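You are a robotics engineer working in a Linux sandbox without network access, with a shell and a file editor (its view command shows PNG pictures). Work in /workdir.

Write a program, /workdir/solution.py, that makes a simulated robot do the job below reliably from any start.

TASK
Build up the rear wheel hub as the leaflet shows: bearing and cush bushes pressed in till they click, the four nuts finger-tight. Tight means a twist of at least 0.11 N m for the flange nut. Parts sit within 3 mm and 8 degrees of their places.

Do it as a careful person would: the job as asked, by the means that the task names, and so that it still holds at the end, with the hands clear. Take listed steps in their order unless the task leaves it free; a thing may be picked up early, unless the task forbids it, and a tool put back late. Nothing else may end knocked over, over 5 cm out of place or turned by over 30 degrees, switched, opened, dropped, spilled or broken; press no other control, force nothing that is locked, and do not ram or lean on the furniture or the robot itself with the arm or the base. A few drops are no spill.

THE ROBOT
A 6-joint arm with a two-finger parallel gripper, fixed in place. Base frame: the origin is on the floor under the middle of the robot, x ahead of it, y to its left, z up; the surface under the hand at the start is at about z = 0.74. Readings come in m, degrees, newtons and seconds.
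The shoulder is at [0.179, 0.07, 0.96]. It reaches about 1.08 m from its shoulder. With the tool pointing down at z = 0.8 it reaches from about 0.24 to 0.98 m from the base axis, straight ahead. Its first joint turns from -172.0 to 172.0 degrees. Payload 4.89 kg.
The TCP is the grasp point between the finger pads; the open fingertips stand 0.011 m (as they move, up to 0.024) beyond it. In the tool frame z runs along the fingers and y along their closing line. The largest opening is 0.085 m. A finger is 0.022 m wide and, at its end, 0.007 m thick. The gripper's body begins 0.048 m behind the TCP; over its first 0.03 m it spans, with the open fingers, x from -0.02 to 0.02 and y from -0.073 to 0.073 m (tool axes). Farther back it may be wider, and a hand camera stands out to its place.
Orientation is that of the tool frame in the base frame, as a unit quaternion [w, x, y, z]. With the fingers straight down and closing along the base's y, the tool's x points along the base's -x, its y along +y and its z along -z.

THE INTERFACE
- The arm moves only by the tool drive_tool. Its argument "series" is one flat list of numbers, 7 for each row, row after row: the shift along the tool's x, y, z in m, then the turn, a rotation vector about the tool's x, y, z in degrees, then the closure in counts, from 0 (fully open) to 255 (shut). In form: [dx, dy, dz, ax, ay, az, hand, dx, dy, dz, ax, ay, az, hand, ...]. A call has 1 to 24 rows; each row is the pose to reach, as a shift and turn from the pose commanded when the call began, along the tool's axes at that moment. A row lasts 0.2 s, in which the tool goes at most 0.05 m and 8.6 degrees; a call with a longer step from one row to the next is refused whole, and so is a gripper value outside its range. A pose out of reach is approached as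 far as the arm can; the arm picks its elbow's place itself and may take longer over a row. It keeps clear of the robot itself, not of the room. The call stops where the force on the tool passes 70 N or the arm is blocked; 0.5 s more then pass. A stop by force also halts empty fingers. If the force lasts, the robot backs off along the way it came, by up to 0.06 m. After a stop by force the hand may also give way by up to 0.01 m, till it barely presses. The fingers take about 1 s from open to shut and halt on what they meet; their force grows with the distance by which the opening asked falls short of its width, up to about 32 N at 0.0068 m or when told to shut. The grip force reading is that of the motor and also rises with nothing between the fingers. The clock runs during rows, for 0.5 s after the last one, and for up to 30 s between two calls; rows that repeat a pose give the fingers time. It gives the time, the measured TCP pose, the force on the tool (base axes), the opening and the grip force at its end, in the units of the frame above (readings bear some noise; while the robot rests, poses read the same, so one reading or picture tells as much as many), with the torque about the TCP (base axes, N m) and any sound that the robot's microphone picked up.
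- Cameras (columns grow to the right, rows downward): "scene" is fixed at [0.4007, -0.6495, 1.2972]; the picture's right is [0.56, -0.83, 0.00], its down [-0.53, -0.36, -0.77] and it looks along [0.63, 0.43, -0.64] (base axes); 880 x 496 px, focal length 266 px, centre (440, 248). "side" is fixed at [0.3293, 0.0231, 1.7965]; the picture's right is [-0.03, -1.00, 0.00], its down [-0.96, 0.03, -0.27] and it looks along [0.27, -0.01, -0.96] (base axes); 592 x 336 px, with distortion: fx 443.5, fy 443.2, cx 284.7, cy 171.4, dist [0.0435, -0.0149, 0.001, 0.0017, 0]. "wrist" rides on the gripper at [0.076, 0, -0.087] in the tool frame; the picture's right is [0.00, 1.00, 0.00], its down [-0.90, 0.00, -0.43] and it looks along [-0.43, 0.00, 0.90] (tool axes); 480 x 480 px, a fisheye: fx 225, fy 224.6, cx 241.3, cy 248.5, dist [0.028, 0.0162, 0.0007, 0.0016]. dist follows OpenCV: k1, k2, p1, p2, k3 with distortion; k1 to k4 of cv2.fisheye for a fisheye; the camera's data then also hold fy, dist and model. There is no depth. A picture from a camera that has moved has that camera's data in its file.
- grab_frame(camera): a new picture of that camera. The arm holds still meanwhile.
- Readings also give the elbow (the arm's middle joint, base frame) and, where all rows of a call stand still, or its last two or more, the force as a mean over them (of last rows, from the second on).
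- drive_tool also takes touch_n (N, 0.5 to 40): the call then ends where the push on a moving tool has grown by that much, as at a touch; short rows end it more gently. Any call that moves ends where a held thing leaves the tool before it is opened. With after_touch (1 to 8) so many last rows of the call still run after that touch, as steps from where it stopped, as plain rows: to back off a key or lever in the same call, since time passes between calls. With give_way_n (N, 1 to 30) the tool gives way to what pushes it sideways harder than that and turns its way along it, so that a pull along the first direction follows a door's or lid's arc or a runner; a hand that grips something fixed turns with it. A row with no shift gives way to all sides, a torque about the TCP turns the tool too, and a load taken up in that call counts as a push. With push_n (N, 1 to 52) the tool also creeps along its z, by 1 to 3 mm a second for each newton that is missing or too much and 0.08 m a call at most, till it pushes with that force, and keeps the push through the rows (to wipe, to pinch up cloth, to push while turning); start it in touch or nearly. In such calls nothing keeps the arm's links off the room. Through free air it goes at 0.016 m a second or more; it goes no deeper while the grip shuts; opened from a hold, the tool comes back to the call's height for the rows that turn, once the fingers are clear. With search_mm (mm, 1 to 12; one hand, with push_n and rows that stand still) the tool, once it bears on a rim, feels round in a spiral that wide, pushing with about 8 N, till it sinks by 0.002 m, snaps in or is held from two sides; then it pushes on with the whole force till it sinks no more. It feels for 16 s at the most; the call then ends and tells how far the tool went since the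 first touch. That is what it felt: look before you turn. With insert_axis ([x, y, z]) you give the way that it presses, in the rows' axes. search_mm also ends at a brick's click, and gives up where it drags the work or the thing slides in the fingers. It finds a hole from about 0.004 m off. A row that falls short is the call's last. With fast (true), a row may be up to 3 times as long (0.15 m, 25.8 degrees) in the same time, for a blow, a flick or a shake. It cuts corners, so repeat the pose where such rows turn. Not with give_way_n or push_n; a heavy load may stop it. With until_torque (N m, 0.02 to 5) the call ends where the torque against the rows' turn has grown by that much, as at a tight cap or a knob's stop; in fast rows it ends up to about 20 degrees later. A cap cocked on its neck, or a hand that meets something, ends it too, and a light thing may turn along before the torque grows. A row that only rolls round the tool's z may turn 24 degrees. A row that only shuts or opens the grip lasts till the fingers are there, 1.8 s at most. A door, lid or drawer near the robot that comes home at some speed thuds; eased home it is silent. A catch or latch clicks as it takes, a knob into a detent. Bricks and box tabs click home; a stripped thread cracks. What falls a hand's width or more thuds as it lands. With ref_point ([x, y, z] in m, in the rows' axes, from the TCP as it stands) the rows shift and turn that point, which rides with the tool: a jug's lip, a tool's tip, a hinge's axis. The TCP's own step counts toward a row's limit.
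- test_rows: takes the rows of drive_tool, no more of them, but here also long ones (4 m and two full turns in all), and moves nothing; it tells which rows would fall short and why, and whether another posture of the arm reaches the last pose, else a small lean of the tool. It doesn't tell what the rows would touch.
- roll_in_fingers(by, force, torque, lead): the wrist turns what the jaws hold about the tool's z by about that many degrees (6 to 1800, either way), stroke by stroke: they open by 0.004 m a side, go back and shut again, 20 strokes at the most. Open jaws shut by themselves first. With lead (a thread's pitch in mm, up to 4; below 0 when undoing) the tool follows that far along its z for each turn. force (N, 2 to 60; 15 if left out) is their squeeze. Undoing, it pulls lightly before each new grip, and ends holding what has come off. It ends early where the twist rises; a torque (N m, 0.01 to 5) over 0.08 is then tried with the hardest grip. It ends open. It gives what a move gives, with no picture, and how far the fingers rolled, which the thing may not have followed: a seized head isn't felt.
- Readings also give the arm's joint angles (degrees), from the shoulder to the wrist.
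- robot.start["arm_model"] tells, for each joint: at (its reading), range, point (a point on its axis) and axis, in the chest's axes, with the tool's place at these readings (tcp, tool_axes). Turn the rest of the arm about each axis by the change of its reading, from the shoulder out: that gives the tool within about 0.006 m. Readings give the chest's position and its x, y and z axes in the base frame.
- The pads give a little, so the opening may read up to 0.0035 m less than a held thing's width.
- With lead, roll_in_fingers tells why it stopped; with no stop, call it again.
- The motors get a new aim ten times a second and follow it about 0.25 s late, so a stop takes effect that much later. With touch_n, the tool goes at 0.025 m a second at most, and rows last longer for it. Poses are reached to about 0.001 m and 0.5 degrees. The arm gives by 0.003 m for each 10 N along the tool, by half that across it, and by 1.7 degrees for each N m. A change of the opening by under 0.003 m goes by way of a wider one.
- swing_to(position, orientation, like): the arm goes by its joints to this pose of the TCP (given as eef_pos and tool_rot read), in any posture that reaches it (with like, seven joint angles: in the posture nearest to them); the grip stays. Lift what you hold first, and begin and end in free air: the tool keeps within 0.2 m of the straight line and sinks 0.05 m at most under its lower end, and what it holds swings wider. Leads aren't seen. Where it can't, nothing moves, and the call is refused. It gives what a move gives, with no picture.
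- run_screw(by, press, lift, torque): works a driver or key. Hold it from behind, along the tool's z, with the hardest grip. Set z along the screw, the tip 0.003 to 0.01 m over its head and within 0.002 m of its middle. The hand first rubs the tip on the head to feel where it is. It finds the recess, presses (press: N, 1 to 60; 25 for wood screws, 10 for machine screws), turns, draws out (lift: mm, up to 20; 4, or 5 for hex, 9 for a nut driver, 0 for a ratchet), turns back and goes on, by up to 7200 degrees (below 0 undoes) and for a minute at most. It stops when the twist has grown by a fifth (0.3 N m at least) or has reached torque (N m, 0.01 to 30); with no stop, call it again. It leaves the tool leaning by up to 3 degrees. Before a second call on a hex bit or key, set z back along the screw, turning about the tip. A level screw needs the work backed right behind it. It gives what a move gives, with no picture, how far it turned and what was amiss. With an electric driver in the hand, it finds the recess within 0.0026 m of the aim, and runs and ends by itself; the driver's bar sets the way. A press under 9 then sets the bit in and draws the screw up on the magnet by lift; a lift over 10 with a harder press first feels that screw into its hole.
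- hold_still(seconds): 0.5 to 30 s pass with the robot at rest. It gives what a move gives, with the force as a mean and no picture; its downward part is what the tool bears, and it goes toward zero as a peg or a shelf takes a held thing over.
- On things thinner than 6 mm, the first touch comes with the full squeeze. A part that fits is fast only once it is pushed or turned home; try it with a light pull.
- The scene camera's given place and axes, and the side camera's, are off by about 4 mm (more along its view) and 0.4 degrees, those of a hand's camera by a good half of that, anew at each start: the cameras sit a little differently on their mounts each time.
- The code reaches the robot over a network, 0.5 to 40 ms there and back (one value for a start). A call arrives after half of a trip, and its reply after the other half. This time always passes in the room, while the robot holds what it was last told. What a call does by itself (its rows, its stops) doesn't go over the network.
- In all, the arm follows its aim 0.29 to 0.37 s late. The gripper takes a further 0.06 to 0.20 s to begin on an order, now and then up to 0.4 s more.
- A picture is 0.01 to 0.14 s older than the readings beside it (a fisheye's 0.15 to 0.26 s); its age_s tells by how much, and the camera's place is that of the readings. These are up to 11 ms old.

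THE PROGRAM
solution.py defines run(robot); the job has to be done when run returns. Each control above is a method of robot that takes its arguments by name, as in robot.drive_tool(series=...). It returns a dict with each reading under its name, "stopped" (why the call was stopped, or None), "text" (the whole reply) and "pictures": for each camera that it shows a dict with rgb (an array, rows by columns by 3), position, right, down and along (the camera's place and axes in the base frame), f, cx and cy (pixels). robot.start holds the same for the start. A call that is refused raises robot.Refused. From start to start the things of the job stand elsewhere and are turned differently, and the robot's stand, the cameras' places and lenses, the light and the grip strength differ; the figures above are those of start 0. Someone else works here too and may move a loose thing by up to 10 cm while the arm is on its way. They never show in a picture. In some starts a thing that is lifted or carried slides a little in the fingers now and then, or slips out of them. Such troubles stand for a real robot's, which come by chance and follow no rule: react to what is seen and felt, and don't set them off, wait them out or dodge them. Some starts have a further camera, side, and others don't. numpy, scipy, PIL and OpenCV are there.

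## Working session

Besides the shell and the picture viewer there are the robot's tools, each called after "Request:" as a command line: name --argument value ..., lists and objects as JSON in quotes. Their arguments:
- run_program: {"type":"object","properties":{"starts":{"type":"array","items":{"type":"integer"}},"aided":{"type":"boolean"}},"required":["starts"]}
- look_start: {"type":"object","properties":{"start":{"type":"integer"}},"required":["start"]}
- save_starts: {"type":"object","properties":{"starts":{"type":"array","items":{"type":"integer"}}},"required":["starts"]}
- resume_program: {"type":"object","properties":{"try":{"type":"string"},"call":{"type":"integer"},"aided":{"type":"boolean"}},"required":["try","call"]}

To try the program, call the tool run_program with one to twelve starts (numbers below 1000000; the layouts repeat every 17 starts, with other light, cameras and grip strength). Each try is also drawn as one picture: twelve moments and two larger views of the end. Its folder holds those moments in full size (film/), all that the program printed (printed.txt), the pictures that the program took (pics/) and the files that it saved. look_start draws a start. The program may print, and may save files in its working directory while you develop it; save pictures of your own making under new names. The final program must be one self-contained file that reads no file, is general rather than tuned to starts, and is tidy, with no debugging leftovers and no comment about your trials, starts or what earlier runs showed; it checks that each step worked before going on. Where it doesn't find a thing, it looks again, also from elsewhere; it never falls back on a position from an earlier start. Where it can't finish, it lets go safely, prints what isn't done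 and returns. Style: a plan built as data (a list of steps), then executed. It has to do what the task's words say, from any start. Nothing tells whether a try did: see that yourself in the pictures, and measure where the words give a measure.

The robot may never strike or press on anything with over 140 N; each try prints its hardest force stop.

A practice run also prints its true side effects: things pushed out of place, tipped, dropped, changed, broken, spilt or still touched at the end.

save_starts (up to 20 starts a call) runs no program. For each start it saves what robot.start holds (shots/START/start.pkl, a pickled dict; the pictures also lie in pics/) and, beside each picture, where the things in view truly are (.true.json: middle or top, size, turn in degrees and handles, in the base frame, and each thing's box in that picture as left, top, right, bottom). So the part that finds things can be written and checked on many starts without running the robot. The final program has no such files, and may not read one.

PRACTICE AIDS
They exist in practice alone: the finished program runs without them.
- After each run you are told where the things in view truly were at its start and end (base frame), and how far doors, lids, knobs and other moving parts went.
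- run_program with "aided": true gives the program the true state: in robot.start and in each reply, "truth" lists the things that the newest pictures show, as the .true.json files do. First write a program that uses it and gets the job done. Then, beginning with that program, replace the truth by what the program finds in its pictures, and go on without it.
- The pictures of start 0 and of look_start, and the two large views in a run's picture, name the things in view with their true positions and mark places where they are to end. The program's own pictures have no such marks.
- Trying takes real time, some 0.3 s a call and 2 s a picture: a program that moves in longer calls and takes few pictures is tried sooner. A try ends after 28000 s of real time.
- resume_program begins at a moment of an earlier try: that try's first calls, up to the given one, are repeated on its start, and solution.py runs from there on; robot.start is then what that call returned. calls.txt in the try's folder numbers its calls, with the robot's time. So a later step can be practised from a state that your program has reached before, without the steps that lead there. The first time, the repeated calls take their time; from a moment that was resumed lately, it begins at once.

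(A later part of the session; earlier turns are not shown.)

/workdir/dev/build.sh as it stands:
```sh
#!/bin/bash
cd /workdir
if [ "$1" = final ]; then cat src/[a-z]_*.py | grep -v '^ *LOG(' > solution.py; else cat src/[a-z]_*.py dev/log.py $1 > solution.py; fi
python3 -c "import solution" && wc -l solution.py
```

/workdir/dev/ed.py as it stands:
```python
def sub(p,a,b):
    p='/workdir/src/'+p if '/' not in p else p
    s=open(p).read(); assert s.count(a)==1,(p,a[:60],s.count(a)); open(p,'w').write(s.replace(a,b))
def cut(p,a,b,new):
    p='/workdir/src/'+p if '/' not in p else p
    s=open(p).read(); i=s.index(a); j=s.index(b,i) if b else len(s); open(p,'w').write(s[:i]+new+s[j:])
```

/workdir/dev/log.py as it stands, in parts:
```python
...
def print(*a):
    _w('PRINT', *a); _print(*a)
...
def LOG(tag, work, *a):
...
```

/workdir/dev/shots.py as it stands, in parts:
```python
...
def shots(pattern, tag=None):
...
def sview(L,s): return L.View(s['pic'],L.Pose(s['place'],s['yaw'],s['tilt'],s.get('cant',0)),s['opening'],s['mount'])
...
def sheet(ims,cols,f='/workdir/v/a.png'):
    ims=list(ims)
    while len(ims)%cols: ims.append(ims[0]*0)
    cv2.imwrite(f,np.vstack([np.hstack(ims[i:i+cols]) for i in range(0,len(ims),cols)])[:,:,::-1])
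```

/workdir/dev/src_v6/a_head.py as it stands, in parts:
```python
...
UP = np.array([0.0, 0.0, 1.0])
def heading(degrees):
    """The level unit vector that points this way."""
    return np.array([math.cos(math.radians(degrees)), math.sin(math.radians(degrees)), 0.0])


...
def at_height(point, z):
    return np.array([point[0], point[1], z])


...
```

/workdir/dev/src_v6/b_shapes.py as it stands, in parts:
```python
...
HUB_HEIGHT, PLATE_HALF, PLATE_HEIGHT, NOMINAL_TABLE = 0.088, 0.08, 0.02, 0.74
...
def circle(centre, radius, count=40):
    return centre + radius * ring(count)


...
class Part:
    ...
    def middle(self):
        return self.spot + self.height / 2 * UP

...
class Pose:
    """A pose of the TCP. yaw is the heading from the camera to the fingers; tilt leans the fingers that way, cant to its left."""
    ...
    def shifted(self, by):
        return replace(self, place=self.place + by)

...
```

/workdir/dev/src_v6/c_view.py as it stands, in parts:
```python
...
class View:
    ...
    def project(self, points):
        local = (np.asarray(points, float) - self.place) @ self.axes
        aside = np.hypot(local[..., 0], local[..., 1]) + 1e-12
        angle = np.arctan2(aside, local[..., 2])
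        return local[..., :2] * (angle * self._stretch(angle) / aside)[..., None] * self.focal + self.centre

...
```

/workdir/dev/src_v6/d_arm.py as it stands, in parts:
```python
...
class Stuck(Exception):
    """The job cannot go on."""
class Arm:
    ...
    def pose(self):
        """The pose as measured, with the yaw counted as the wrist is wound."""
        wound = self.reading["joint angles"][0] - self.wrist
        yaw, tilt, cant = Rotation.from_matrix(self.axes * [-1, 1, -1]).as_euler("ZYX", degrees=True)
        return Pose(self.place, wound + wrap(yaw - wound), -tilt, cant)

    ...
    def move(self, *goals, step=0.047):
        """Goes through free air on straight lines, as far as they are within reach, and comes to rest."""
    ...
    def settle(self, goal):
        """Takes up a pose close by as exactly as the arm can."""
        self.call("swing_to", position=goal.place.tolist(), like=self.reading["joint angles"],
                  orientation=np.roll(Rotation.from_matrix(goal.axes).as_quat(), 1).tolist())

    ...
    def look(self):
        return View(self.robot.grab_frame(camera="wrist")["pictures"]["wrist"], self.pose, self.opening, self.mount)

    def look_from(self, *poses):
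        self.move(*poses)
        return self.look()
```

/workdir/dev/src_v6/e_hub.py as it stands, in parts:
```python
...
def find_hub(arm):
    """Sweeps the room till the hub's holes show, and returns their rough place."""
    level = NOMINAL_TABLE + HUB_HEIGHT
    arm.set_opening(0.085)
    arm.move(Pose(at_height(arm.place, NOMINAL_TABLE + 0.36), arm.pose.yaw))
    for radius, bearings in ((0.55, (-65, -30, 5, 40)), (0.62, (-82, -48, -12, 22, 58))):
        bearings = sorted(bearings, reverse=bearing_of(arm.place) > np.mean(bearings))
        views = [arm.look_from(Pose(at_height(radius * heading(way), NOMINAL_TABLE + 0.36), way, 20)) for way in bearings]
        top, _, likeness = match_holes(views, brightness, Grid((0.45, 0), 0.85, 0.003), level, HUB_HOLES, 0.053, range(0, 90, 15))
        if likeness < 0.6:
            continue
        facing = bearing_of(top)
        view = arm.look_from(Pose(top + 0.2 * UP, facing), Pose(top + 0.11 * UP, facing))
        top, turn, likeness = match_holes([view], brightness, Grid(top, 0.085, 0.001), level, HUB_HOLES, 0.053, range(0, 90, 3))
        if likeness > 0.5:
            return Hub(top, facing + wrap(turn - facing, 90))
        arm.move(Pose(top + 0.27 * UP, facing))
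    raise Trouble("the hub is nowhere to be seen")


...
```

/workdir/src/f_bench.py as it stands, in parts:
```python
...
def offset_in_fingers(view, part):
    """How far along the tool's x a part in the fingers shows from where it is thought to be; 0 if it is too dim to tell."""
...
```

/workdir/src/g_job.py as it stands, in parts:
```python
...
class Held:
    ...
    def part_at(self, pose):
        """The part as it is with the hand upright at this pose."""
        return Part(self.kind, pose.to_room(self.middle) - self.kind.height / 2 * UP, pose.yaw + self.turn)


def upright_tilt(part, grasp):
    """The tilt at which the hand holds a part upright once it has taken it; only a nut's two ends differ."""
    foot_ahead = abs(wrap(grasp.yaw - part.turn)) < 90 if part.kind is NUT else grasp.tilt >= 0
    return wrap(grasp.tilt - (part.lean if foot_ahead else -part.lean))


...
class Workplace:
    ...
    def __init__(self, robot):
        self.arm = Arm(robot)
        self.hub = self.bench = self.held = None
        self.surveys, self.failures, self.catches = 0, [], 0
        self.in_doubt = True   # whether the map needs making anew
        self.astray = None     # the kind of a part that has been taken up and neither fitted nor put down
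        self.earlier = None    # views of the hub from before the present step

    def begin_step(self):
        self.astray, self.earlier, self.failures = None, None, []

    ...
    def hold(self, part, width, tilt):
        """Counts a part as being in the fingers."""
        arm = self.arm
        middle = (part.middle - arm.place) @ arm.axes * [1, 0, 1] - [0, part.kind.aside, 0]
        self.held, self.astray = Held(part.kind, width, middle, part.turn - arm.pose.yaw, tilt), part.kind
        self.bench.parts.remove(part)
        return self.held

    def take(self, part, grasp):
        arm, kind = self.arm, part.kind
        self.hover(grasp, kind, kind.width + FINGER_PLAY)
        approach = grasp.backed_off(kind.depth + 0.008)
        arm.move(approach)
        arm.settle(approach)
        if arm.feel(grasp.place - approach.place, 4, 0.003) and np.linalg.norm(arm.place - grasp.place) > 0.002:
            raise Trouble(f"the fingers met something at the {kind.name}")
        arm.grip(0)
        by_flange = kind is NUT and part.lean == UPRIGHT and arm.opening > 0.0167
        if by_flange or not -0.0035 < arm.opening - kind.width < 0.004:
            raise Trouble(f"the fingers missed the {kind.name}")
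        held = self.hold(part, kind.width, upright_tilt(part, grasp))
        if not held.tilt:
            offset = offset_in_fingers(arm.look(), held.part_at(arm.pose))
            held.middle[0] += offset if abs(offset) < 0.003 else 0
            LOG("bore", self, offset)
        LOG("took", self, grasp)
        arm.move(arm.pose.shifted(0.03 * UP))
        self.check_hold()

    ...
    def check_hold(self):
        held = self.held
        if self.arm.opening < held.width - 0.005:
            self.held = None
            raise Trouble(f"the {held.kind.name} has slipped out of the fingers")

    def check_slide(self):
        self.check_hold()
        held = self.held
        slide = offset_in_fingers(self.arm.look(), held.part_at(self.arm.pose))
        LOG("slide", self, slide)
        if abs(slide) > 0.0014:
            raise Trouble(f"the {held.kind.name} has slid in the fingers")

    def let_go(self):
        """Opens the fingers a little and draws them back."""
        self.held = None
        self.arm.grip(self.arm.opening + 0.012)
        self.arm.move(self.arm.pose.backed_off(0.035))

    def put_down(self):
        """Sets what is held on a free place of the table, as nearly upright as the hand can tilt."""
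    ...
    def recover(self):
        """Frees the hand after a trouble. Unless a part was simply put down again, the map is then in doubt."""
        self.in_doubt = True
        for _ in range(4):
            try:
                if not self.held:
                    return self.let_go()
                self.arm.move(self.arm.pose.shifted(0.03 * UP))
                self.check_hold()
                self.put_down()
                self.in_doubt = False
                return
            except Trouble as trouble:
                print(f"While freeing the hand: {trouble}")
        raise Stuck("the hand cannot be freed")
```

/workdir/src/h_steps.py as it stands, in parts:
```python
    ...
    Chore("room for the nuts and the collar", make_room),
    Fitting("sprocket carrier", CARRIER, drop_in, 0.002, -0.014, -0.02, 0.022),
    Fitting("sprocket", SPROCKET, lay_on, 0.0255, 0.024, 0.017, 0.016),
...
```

```bash
cd /workdir; cat > dev/t34.py <<'E'
import glob,re,numpy as np,collections
D=collections.defaultdict(list)
for f in glob.glob('/workdir/runs/04[5-9]*/log.txt'):
    L=open(f).read().splitlines()
    for i,l in enumerate(L):
        m=re.search(r' bore (\S+) true \[(.*?),(.*?),(.*?)\] tilt (\d+)',l)
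        if m and 'took' in L[i+1] and (int(m[5])<5 or int(m[5])>175):
            k=re.search(r'took (.*?) opening',L[i+1])[1]
            v=float(m[1])*1000; e=float(m[2]); 
            D[k].append((v,e,e+(v if abs(v)<3 else 0),f.split('/')[3]))
for k,v in D.items():
    a=np.array([x[:3] for x in v]); print(k,len(a),'with: mean %.2f sd %.2f max %.1f'%(a[:,1].mean(),a[:,1].std(),abs(a[:,1]).max()),'without: mean %.2f sd %.2f max %.1f'%(a[:,2].mean(),a[:,2].std(),abs(a[:,2]).max()),'zero',(a[:,0]==0).sum(),[ (round(x[0],1),x[1],x[3]) for x in v if abs(x[1])>1.1])
E
python3 dev/t34.py; cat dev/shots.py
```

```text
distance tube 34 with: mean -0.04 sd 0.59 max 1.6 without: mean -0.13 sd 0.42 max 1.1 zero 18 [(-0.8, 1.4, '046_start18'), (-1.2, 1.6, '047_start18')]
bearing 33 with: mean -0.18 sd 0.64 max 1.9 without: mean 0.05 sd 0.45 max 1.0 zero 5 [(0.8, -1.5, '048_start117'), (1.7, -1.9, '047_start23')]
cush bush 118 with: mean 0.05 sd 0.53 max 1.3 without: mean -0.01 sd 0.47 max 1.4 zero 36 [(-0.1, 1.2, '048_start121'), (-0.4, 1.2, '047_start29'), (-0.7, 1.2, '047_start28'), (-0.6, 1.2, '047_start28'), (-0.7, 1.2, '047_start28'), (0.5, -1.3, '047_start20')]
sprocket carrier 27 with: mean 0.05 sd 0.56 max 1.1 without: mean 0.03 sd 0.40 max 1.0 zero 2 []
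sprocket 32 with: mean -0.05 sd 0.51 max 1.2 without: mean 0.14 sd 0.41 max 0.9 zero 3 [(-0.3, 1.2, '047_start29')]
flange nut 124 with: mean 0.12 sd 0.50 max 1.4 without: mean 0.04 sd 0.53 max 2.5 zero 56 [(0.0, 1.2, '048_start121'), (-2.2, 1.2, '047_start28'), (-0.2, 1.4, '047_start24'), (-0.4, 1.2, '047_start26'), (-0.8, 1.3, '048_start119')]
axle collar 42 with: mean -0.50 sd 1.18 max 2.8 without: mean 0.16 sd 0.37 max 1.4 zero 14 [(-0.5, 1.3, '047_start24'), (2.2, -2.1, '047_start19'), (1.8, -2.1, '047_start19'), (2.6, -2.8, '047_start19'), (2.4, -2.3, '047_start19'), (1.8, -1.9, '047_start19'), (2.1, -2.1, '047_start19'), (2.1, -2.5, '047_start19'), (2.3, -2.2, '047_start19'), (2.2, -1.9, '047_start19'), (2.5, -2.6, '047_start19'), (2.2, -2.6, '047_start19'), (2.0, -1.9, '047_start19')]
import pickle, glob, cv2, numpy as np, math
def shots(pattern, tag=None):
    out=[]
    for f in sorted(glob.glob(f'/workdir/runs/{pattern}/shots.pkl')):
        with open(f,'rb') as h:
            while True:
                try: s=pickle.load(h)
                except EOFError: break
                s['run']=f.split('/')[-2]
                if tag is None or s['tag']==tag: out.append(s)
    return out
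def sview(L,s): return L.View(s['pic'],L.Pose(s['place'],s['yaw'],s['tilt'],s.get('cant',0)),s['opening'],s['mount'])
def crop(v,p,half=50,zoom=3,text='',draw=()):
    c=v.project(p); M=np.array([[zoom,0,zoom*(half-c[0])],[0,zoom,zoom*(half-c[1])]],float)
    im=cv2.warpAffine(v.image.clip(0,255).astype(np.uint8),M,(int(2*half*zoom),)*2,flags=cv2.INTER_CUBIC)
    for pts in draw:
        q=(v.project(pts)-c+half)*zoom
        cv2.polylines(im,[cv2.convexHull((q*8).astype(np.int32))],True,(255,0,255),1,cv2.LINE_AA,3)
    cv2.putText(im,text,(3,12),0,0.4,(255,255,0),1)
    return im
def sheet(ims,cols,f='/workdir/v/a.png'):
    ims=list(ims)
    while len(ims)%cols: ims.append(ims[0]*0)
    cv2.imwrite(f,np.vstack([np.hstack(ims[i:i+cols]) for i in range(0,len(ims),cols)])[:,:,::-1])
```

```bash
cd /workdir; cat > dev/t35.py <<'E'
import glob,re,numpy as np,collections
D=collections.defaultdict(list)
for f in sorted(glob.glob('/workdir/runs/04[5-9]*/log.txt')):
    L=open(f).read().splitlines()
    b=None
    for i,l in enumerate(L):
        m=re.search(r' bore (\S+) true \[(.*?),(.*?),(.*?)\] tilt (\d+)',l)
        if m and 'took' in L[i+1]:
            k=re.search(r'took (.*?) opening',L[i+1])[1]; b=[float(m[1])*1000]+[float(m[j]) for j in (2,3,4,5)]
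        m=re.search(r' slide (\S+) true \[(.*?),(.*?),(.*?)\] tilt (\d+)',l)
        if m and b:
            s=[float(m[1])*1000]+[float(m[j]) for j in (2,3,4,5)]
            if abs(s[1]-b[1])>1.2 or abs(s[3]-b[3])>1.2 or abs(s[4]-b[4])>3 or abs(s[0])>1.4:
                nxt=[x.strip()[:90] for x in L[i+1:i+6] if 'PRINT' in x or 'lowered' in x]
                print(f.split('/')[3],k,'bore',np.round(b,1).tolist(),'slide',np.round(s,1).tolist(),nxt[:1])
            D[k].append(1); b=None
print({k:len(v) for k,v in D.items()})
E
python3 dev/t35.py | grep -v "047_start19 axle"
```

```text
047_start18 distance tube bore [-1.2, 1.6, 0.4, 0.6, 0.0] slide [1.6, 1.3, 0.0, 0.4, 0.0] ['PRINT distance tube: the distance tube has slid in the fingers']
047_start19 flange nut bore [-0.5, 0.7, -0.3, 0.1, 0.0] slide [-1.1, 0.5, 0.4, -1.9, 0.0] ['1032 #522 lowered flange nut 1 reached 21.3 off [-0.1, -0.1] F [0.6, -0.3, -1.8]']
047_start22 sprocket bore [0.3, -0.2, 0.2, -0.0, 0.0] slide [2.3, -0.0, 0.7, 4.3, 3.0] ['PRINT sprocket: the sprocket has slid in the fingers']
047_start23 bearing bore [1.7, -1.9, -0.4, -0.0, 0.0] slide [-1.5, -1.8, 0.5, -0.5, 0.0] ['PRINT bearing: the bearing has slid in the fingers']
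047_start23 cush bush bore [0.0, 0.4, 0.6, -0.0, 180.0] slide [-0.7, 0.1, 0.5, -1.7, 180.0] ['704 #338 lowered cush bush 3 reached -10.2 off [-0.0, 0.0] F [0.5, -0.1, 0.0]']
047_start23 flange nut bore [0.0, 0.1, -0.3, -2.0, 97.0] slide [0.0, 0.6, -0.7, -1.4, 104.0] ['3719 #1800 lowered flange nut 4 reached 26.4 off [0.3, -0.3] F [0.2, -0.3, 0.8]']
047_start25 flange nut bore [0.8, -0.4, 0.0, 0.2, 1.0] slide [1.6, 0.6, 0.4, 1.3, 0.0] ['PRINT flange nut 3: the flange nut has slid in the fingers']
047_start28 flange nut bore [-0.5, 0.7, -0.1, -0.0, 0.0] slide [-1.5, 0.6, 0.4, -1.7, 0.0] ['PRINT flange nut 1: the flange nut has slid in the fingers']
048_start111 distance tube bore [0.0, -0.4, 0.1, 0.5, 0.0] slide [1.7, -0.2, -0.1, 3.2, 0.0] ['PRINT distance tube: the distance tube has slid in the fingers']
048_start116 cush bush bore [0.1, -0.3, 0.3, 0.1, 0.0] slide [2.5, -0.0, 0.8, 3.6, 0.0] ['PRINT cush bush 3: the cush bush has slid in the fingers']
048_start118 flange nut bore [-0.2, 0.7, -0.6, -0.0, 0.0] slide [-1.5, 1.1, 0.1, -2.5, 0.0] ['PRINT flange nut 3: the flange nut has slid in the fingers']
048_start119 sprocket carrier bore [0.3, -0.4, -0.4, -2.3, 0.0] slide [-0.2, 0.0, -0.5, 2.4, 0.0] ['418 #238 lowered sprocket carrier reached -10.7 off [-0.3, -0.4] F [-0.6, 0.3, -2.3]']
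048_start119 flange nut bore [0.2, 0.4, -0.1, -0.0, 0.0] slide [-2.3, 0.2, 0.5, -2.8, 0.0] ['PRINT flange nut 3: the flange nut has slid in the fingers']
048_start121 flange nut bore [0.0, 1.2, 0.3, 0.1, 0.0] slide [2.1, 1.6, 0.5, 1.8, 0.0] ['PRINT flange nut 3: the flange nut has slid in the fingers']
048_start122 flange nut bore [0.0, 0.6, -0.1, 0.2, 0.0] slide [1.7, 1.0, 0.1, 2.0, 1.0] ['PRINT flange nut 4: the flange nut has slid in the fingers']
{'distance tube': 29, 'bearing': 26, 'cush bush': 94, 'sprocket carrier': 20, 'sprocket': 24, 'flange nut': 110, 'axle collar': 34}
```

```bash
cd /workdir; sed -n 200,214p runs/048_start117/log.txt | cut -c1-220; cd dev; python3 - <<'E'
from insp import *
S=[s for s in shots('048_start117') if 1235<s['clock']<1252 and s['tag'] in('view','inspect')]
print([(s['tag'],s['clock']) for s in S])
ims=[s['pic']['rgb'].copy() for s in S[-3:-1]]
for im,s in zip(ims,S[-3:-1]):
    v=sview(L,s); c=v.project(S[-1]['foot']); cv2.circle(im,(int(c[0]),int(c[1])),25,(255,0,255),1)
sheet(ims,2)
E
```

```text
 1145 #603 trouble clicks 5 []
PRINT While freeing the hand: the flange nut has slipped out of the fingers
       sprocket 0.26
 1184 #629 survey hub [ 0.5584 -0.5157  0.828 ] -44.88 ring ring  nut llar_ llar
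       newcomer flange nut [52.8, 119.3] 7.0 lean 78 support 1.22 | true flange nut [0.0, 1.6, 1.0] 0
       newcomer flange nut [138.6, -33.3] 14.2 lean 61 support -0.0398
 1222 #634 inspect 2 flange nut -> flange nut 1.0 yaw/tilt 41 -8 0 at [ 0.6802 -0.4695] turn 0.0 0 | true flange nut [0.2, 0.5] 58.0 0
 1230 #638 took flange nut opening 0.0127 foot [-1.7, -0.0, 23.3] -8.0 off [-0.4, 0.0, -0.4] yaw/tilt 41.38 -8
 1251 #647 inspect 2 flange nut -> flange nut 0.53 yaw/tilt -46 0 0 at [ 0.4232 -0.3807] turn 0.0 0 | true flange nut [-53.8, -81.7] -14.0 0
PRINT flange nut 4: the flange nut is not where it was seen
 1251 #647 trouble clicks 5 []
       sprocket 0.28
 1276 #664 survey hub [ 0.5584 -0.5157  0.828 ] -44.88  nut ring ring  nut llar
 1303 #668 inspect 2 flange nut -> flange nut 1.0 yaw/tilt -132 0 0 at [ 0.4765 -0.2985] turn 0.0 0 | true flange nut [-0.5, 0.5] -14.0 0
 1308 #673 bore 0.0 true [-0.7, 0.3, -0.0] tilt 0
[('view', 1246.4), ('view', 1251.1), ('inspect', 1251.1)]
```

View /workdir/v/a.png

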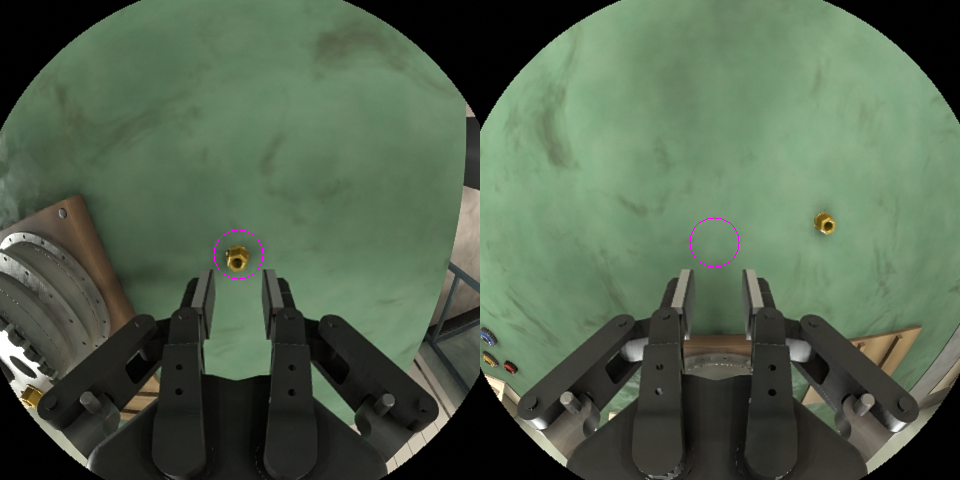

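```bash
cd /workdir; python3 - <<'E'
import sys; sys.path[:0]=['dev','.']
from ed import *
sub('e_hub.py',"""        views = [arm.look_from(Pose(at_height(radius * heading(way), NOMINAL_TABLE + 0.36), way, 20)) for way in bearings]
""","""        poses = [Pose(at_height(radius * heading(way), NOMINAL_TABLE + 0.36), way, 20) for way in bearings]
        with suppress(Trouble):
            arm.settle(poses[0])
        views = [arm.look_from(pose) for pose in poses]
""")
sub('e_hub.py',"""    arm.move(Pose(at_height(arm.place, NOMINAL_TABLE + 0.36), arm.pose.yaw))
""","""    with suppress(Trouble):
        arm.move(Pose(at_height(arm.place, NOMINAL_TABLE + 0.36), arm.pose.yaw))
""")
sub('d_arm.py','"""Takes up a pose close by as exactly as the arm can."""','"""Goes to a pose by the joints, which is more exact than rows are, but not straight."""')
sub('g_job.py',"""        held = self.hold(part, kind.width, upright_tilt(part, grasp))
        if not held.tilt:
            offset = offset_in_fingers(arm.look(), held.part_at(arm.pose))
            held.middle[0] += offset if abs(offset) < 0.003 else 0
            LOG("bore", self, offset)
""","""        self.hold(part, kind.width, upright_tilt(part, grasp))
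""")
sub('g_job.py',"""        self.bench.parts.remove(part)
        return self.held
""","""        self.bench.parts.remove(part)
""")
sub('g_job.py',"""    def check_slide(self):
        self.check_hold()
""","""    def check_slide(self):
        \"\"\"A part that has slid is taken anew; if that keeps happening, it is left to the touch to judge.\"\"\"
        self.check_hold()
""")
sub('g_job.py',"""        if abs(slide) > 0.0014:
""","""        if abs(slide) > 0.0016 and self.slides < 2:
            self.slides += 1
""")
sub('g_job.py',"self.astray, self.earlier, self.failures = None, None, []","self.astray, self.earlier, self.failures, self.slides = None, None, [], 0")
sub('g_job.py',"self.surveys, self.failures, self.catches = 0, [], 0","self.surveys, self.catches, self.failures, self.slides = 0, 0, [], 0")
cut('g_job.py',"        for _ in range(4):\n            try:",None,'''        for _ in range(4):
            try:
                if self.held:
                    self.arm.move(self.arm.pose.shifted(0.03 * UP))
                    self.check_hold()
                    self.put_down()
                    self.in_doubt = False
                    return
            except Trouble as trouble:
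                print(f"While freeing the hand: {trouble}")
        if self.held:
            raise Stuck(f"the {self.held.kind.name} cannot be put down")
        with suppress(Trouble):
            self.let_go()
''')
sub('h_steps.py',"drop_in, 0.002, -0.014, -0.02, 0.022","drop_in, 0.002, -0.009, -0.02, 0.022")
E
dev/build.sh
```

```text
1734 solution.py
```

```bash
cd /workdir; python3 - <<'E'
import glob,re
out=[]
for f in sorted(glob.glob('/workdir/runs/*/log.txt')):
    L=open(f).read().splitlines()
    for i,l in enumerate(L):
        if 'DROP' in l and 'FORCED' not in L[i-1] and 'None' not in l:
            prev=[x for x in L[max(0,i-3):i] if re.search('took|rescue|lowered|slide',x)]
            if prev and 'rescue' in prev[-1]: continue
            out.append(f.split('/')[3]+' '+re.sub(' +',' ',l)[5:]+' '+(re.search(r'row \d+',L[i+1]) or [''])[0])
print(len(out)); print('\n'.join(out))
E
```

```text
43
029_start74  cush bush offsets [40.6, -25.4] height 188.0 row 9
029_start80  sprocket carrier offsets [24.1, -125.3] height 191.1 row 8
029_start80  sprocket carrier offsets [44.6, -169.9] height 190.5 row 7
037_start100  flange nut offsets [95.0, 325.4] height 189.8 row 7
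037_start101  cush bush offsets [62.4, -59.9] height 190.8 row 10
037_start103  sprocket offsets [-124.5, 263.4] height 64.4 row 2
037_start103  sprocket offsets [-125.2, 263.7] height 64.2 row 2
037_start103  axle collar offsets [-1.7, 2.0] height 191.5 row 12
037_start103  axle collar offsets [-17.9, -164.5] height 190.6 row 16
037_start104  cush bush offsets [-0.3, -142.5] height 189.8 row 12
037_start104  sprocket carrier offsets [1.2, 1.4] height 183.5 row 12
037_start105  flange nut offsets [-31.1, 29.5] height 191.2 row 11
037_start105  flange nut offsets [-127.0, 12.8] height 190.2 row 11
037_start108  sprocket carrier offsets [96.5, -225.1] height 183.9 row 5
037_start108  flange nut offsets [41.0, -104.3] height 189.4 row 9
037_start108  axle collar offsets [-154.1, 22.7] height 188.9 row 7
037_start109  sprocket offsets [-140.9, 49.1] height 196.5 row 7
037_start109  sprocket offsets [-45.1, 45.8] height 191.5 row 10
042_start18  cush bush offsets [-63.8, 2.1] height 193.0 row 11
042_start18  sprocket carrier offsets [0.2, -95.7] height 187.9 row 9
042_start22  sprocket offsets [22.0, 201.1] height 192.6 row 7
042_start23  sprocket offsets [-76.9, 257.2] height 61.8 row 2
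042_start24  bearing offsets [107.0, 51.2] height 136.6 row 3
042_start24  sprocket carrier offsets [81.2, -202.9] height 190.1 row 4
042_start24  sprocket offsets [-67.6, 262.0] height 63.7 row 2
042_start25  sprocket carrier offsets [84.9, -219.3] height 156.9 row 3
047_start19  flange nut offsets [46.2, 151.9] height 190.4 row 11
047_start21  cush bush offsets [-62.7, -51.9] height 192.0 row 12
047_start23  sprocket offsets [0.7, -103.4] height 193.0 row 17
047_start23  flange nut offsets [-8.5, -192.0] height 190.2 row 22
047_start23  flange nut offsets [-192.0, -0.9] height 51.6 row 12
047_start25  flange nut offsets [88.4, 210.8] height 187.9 row 6
047_start25  flange nut offsets [125.1, 305.1] height 189.5 row 6
047_start25  flange nut offsets [-182.5, -18.0] height 190.4 row 22
047_start28  flange nut offsets [-184.6, -16.2] height 52.8 row 2
047_start28  axle collar offsets [-9.3, -98.5] height 192.3 row 8
048_start116  bearing offsets [79.7, 113.6] height 189.2 row 8
048_start116  sprocket carrier offsets [21.3, -219.4] height 190.2 row 7
048_start117  bearing offsets [-140.6, -18.6] height 192.2 row 9
048_start117  flange nut offsets [31.2, -30.2] height 191.0 row 16
048_start117  axle collar offsets [68.6, -24.4] height 188.2 row 8
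048_start118  bearing offsets [0.8, -20.7] height 190.9 row 13
048_start119  sprocket offsets [1.4, 237.3] height 190.0 row 8
```

```bash
cd /workdir; sed -i 's/^DROP_SHARE, LATE = .*/DROP_SHARE, LATE = 0.3, 0.6/' dev/x5.py; dev/build.sh dev/x5.py
```

```text
1760 solution.py
```

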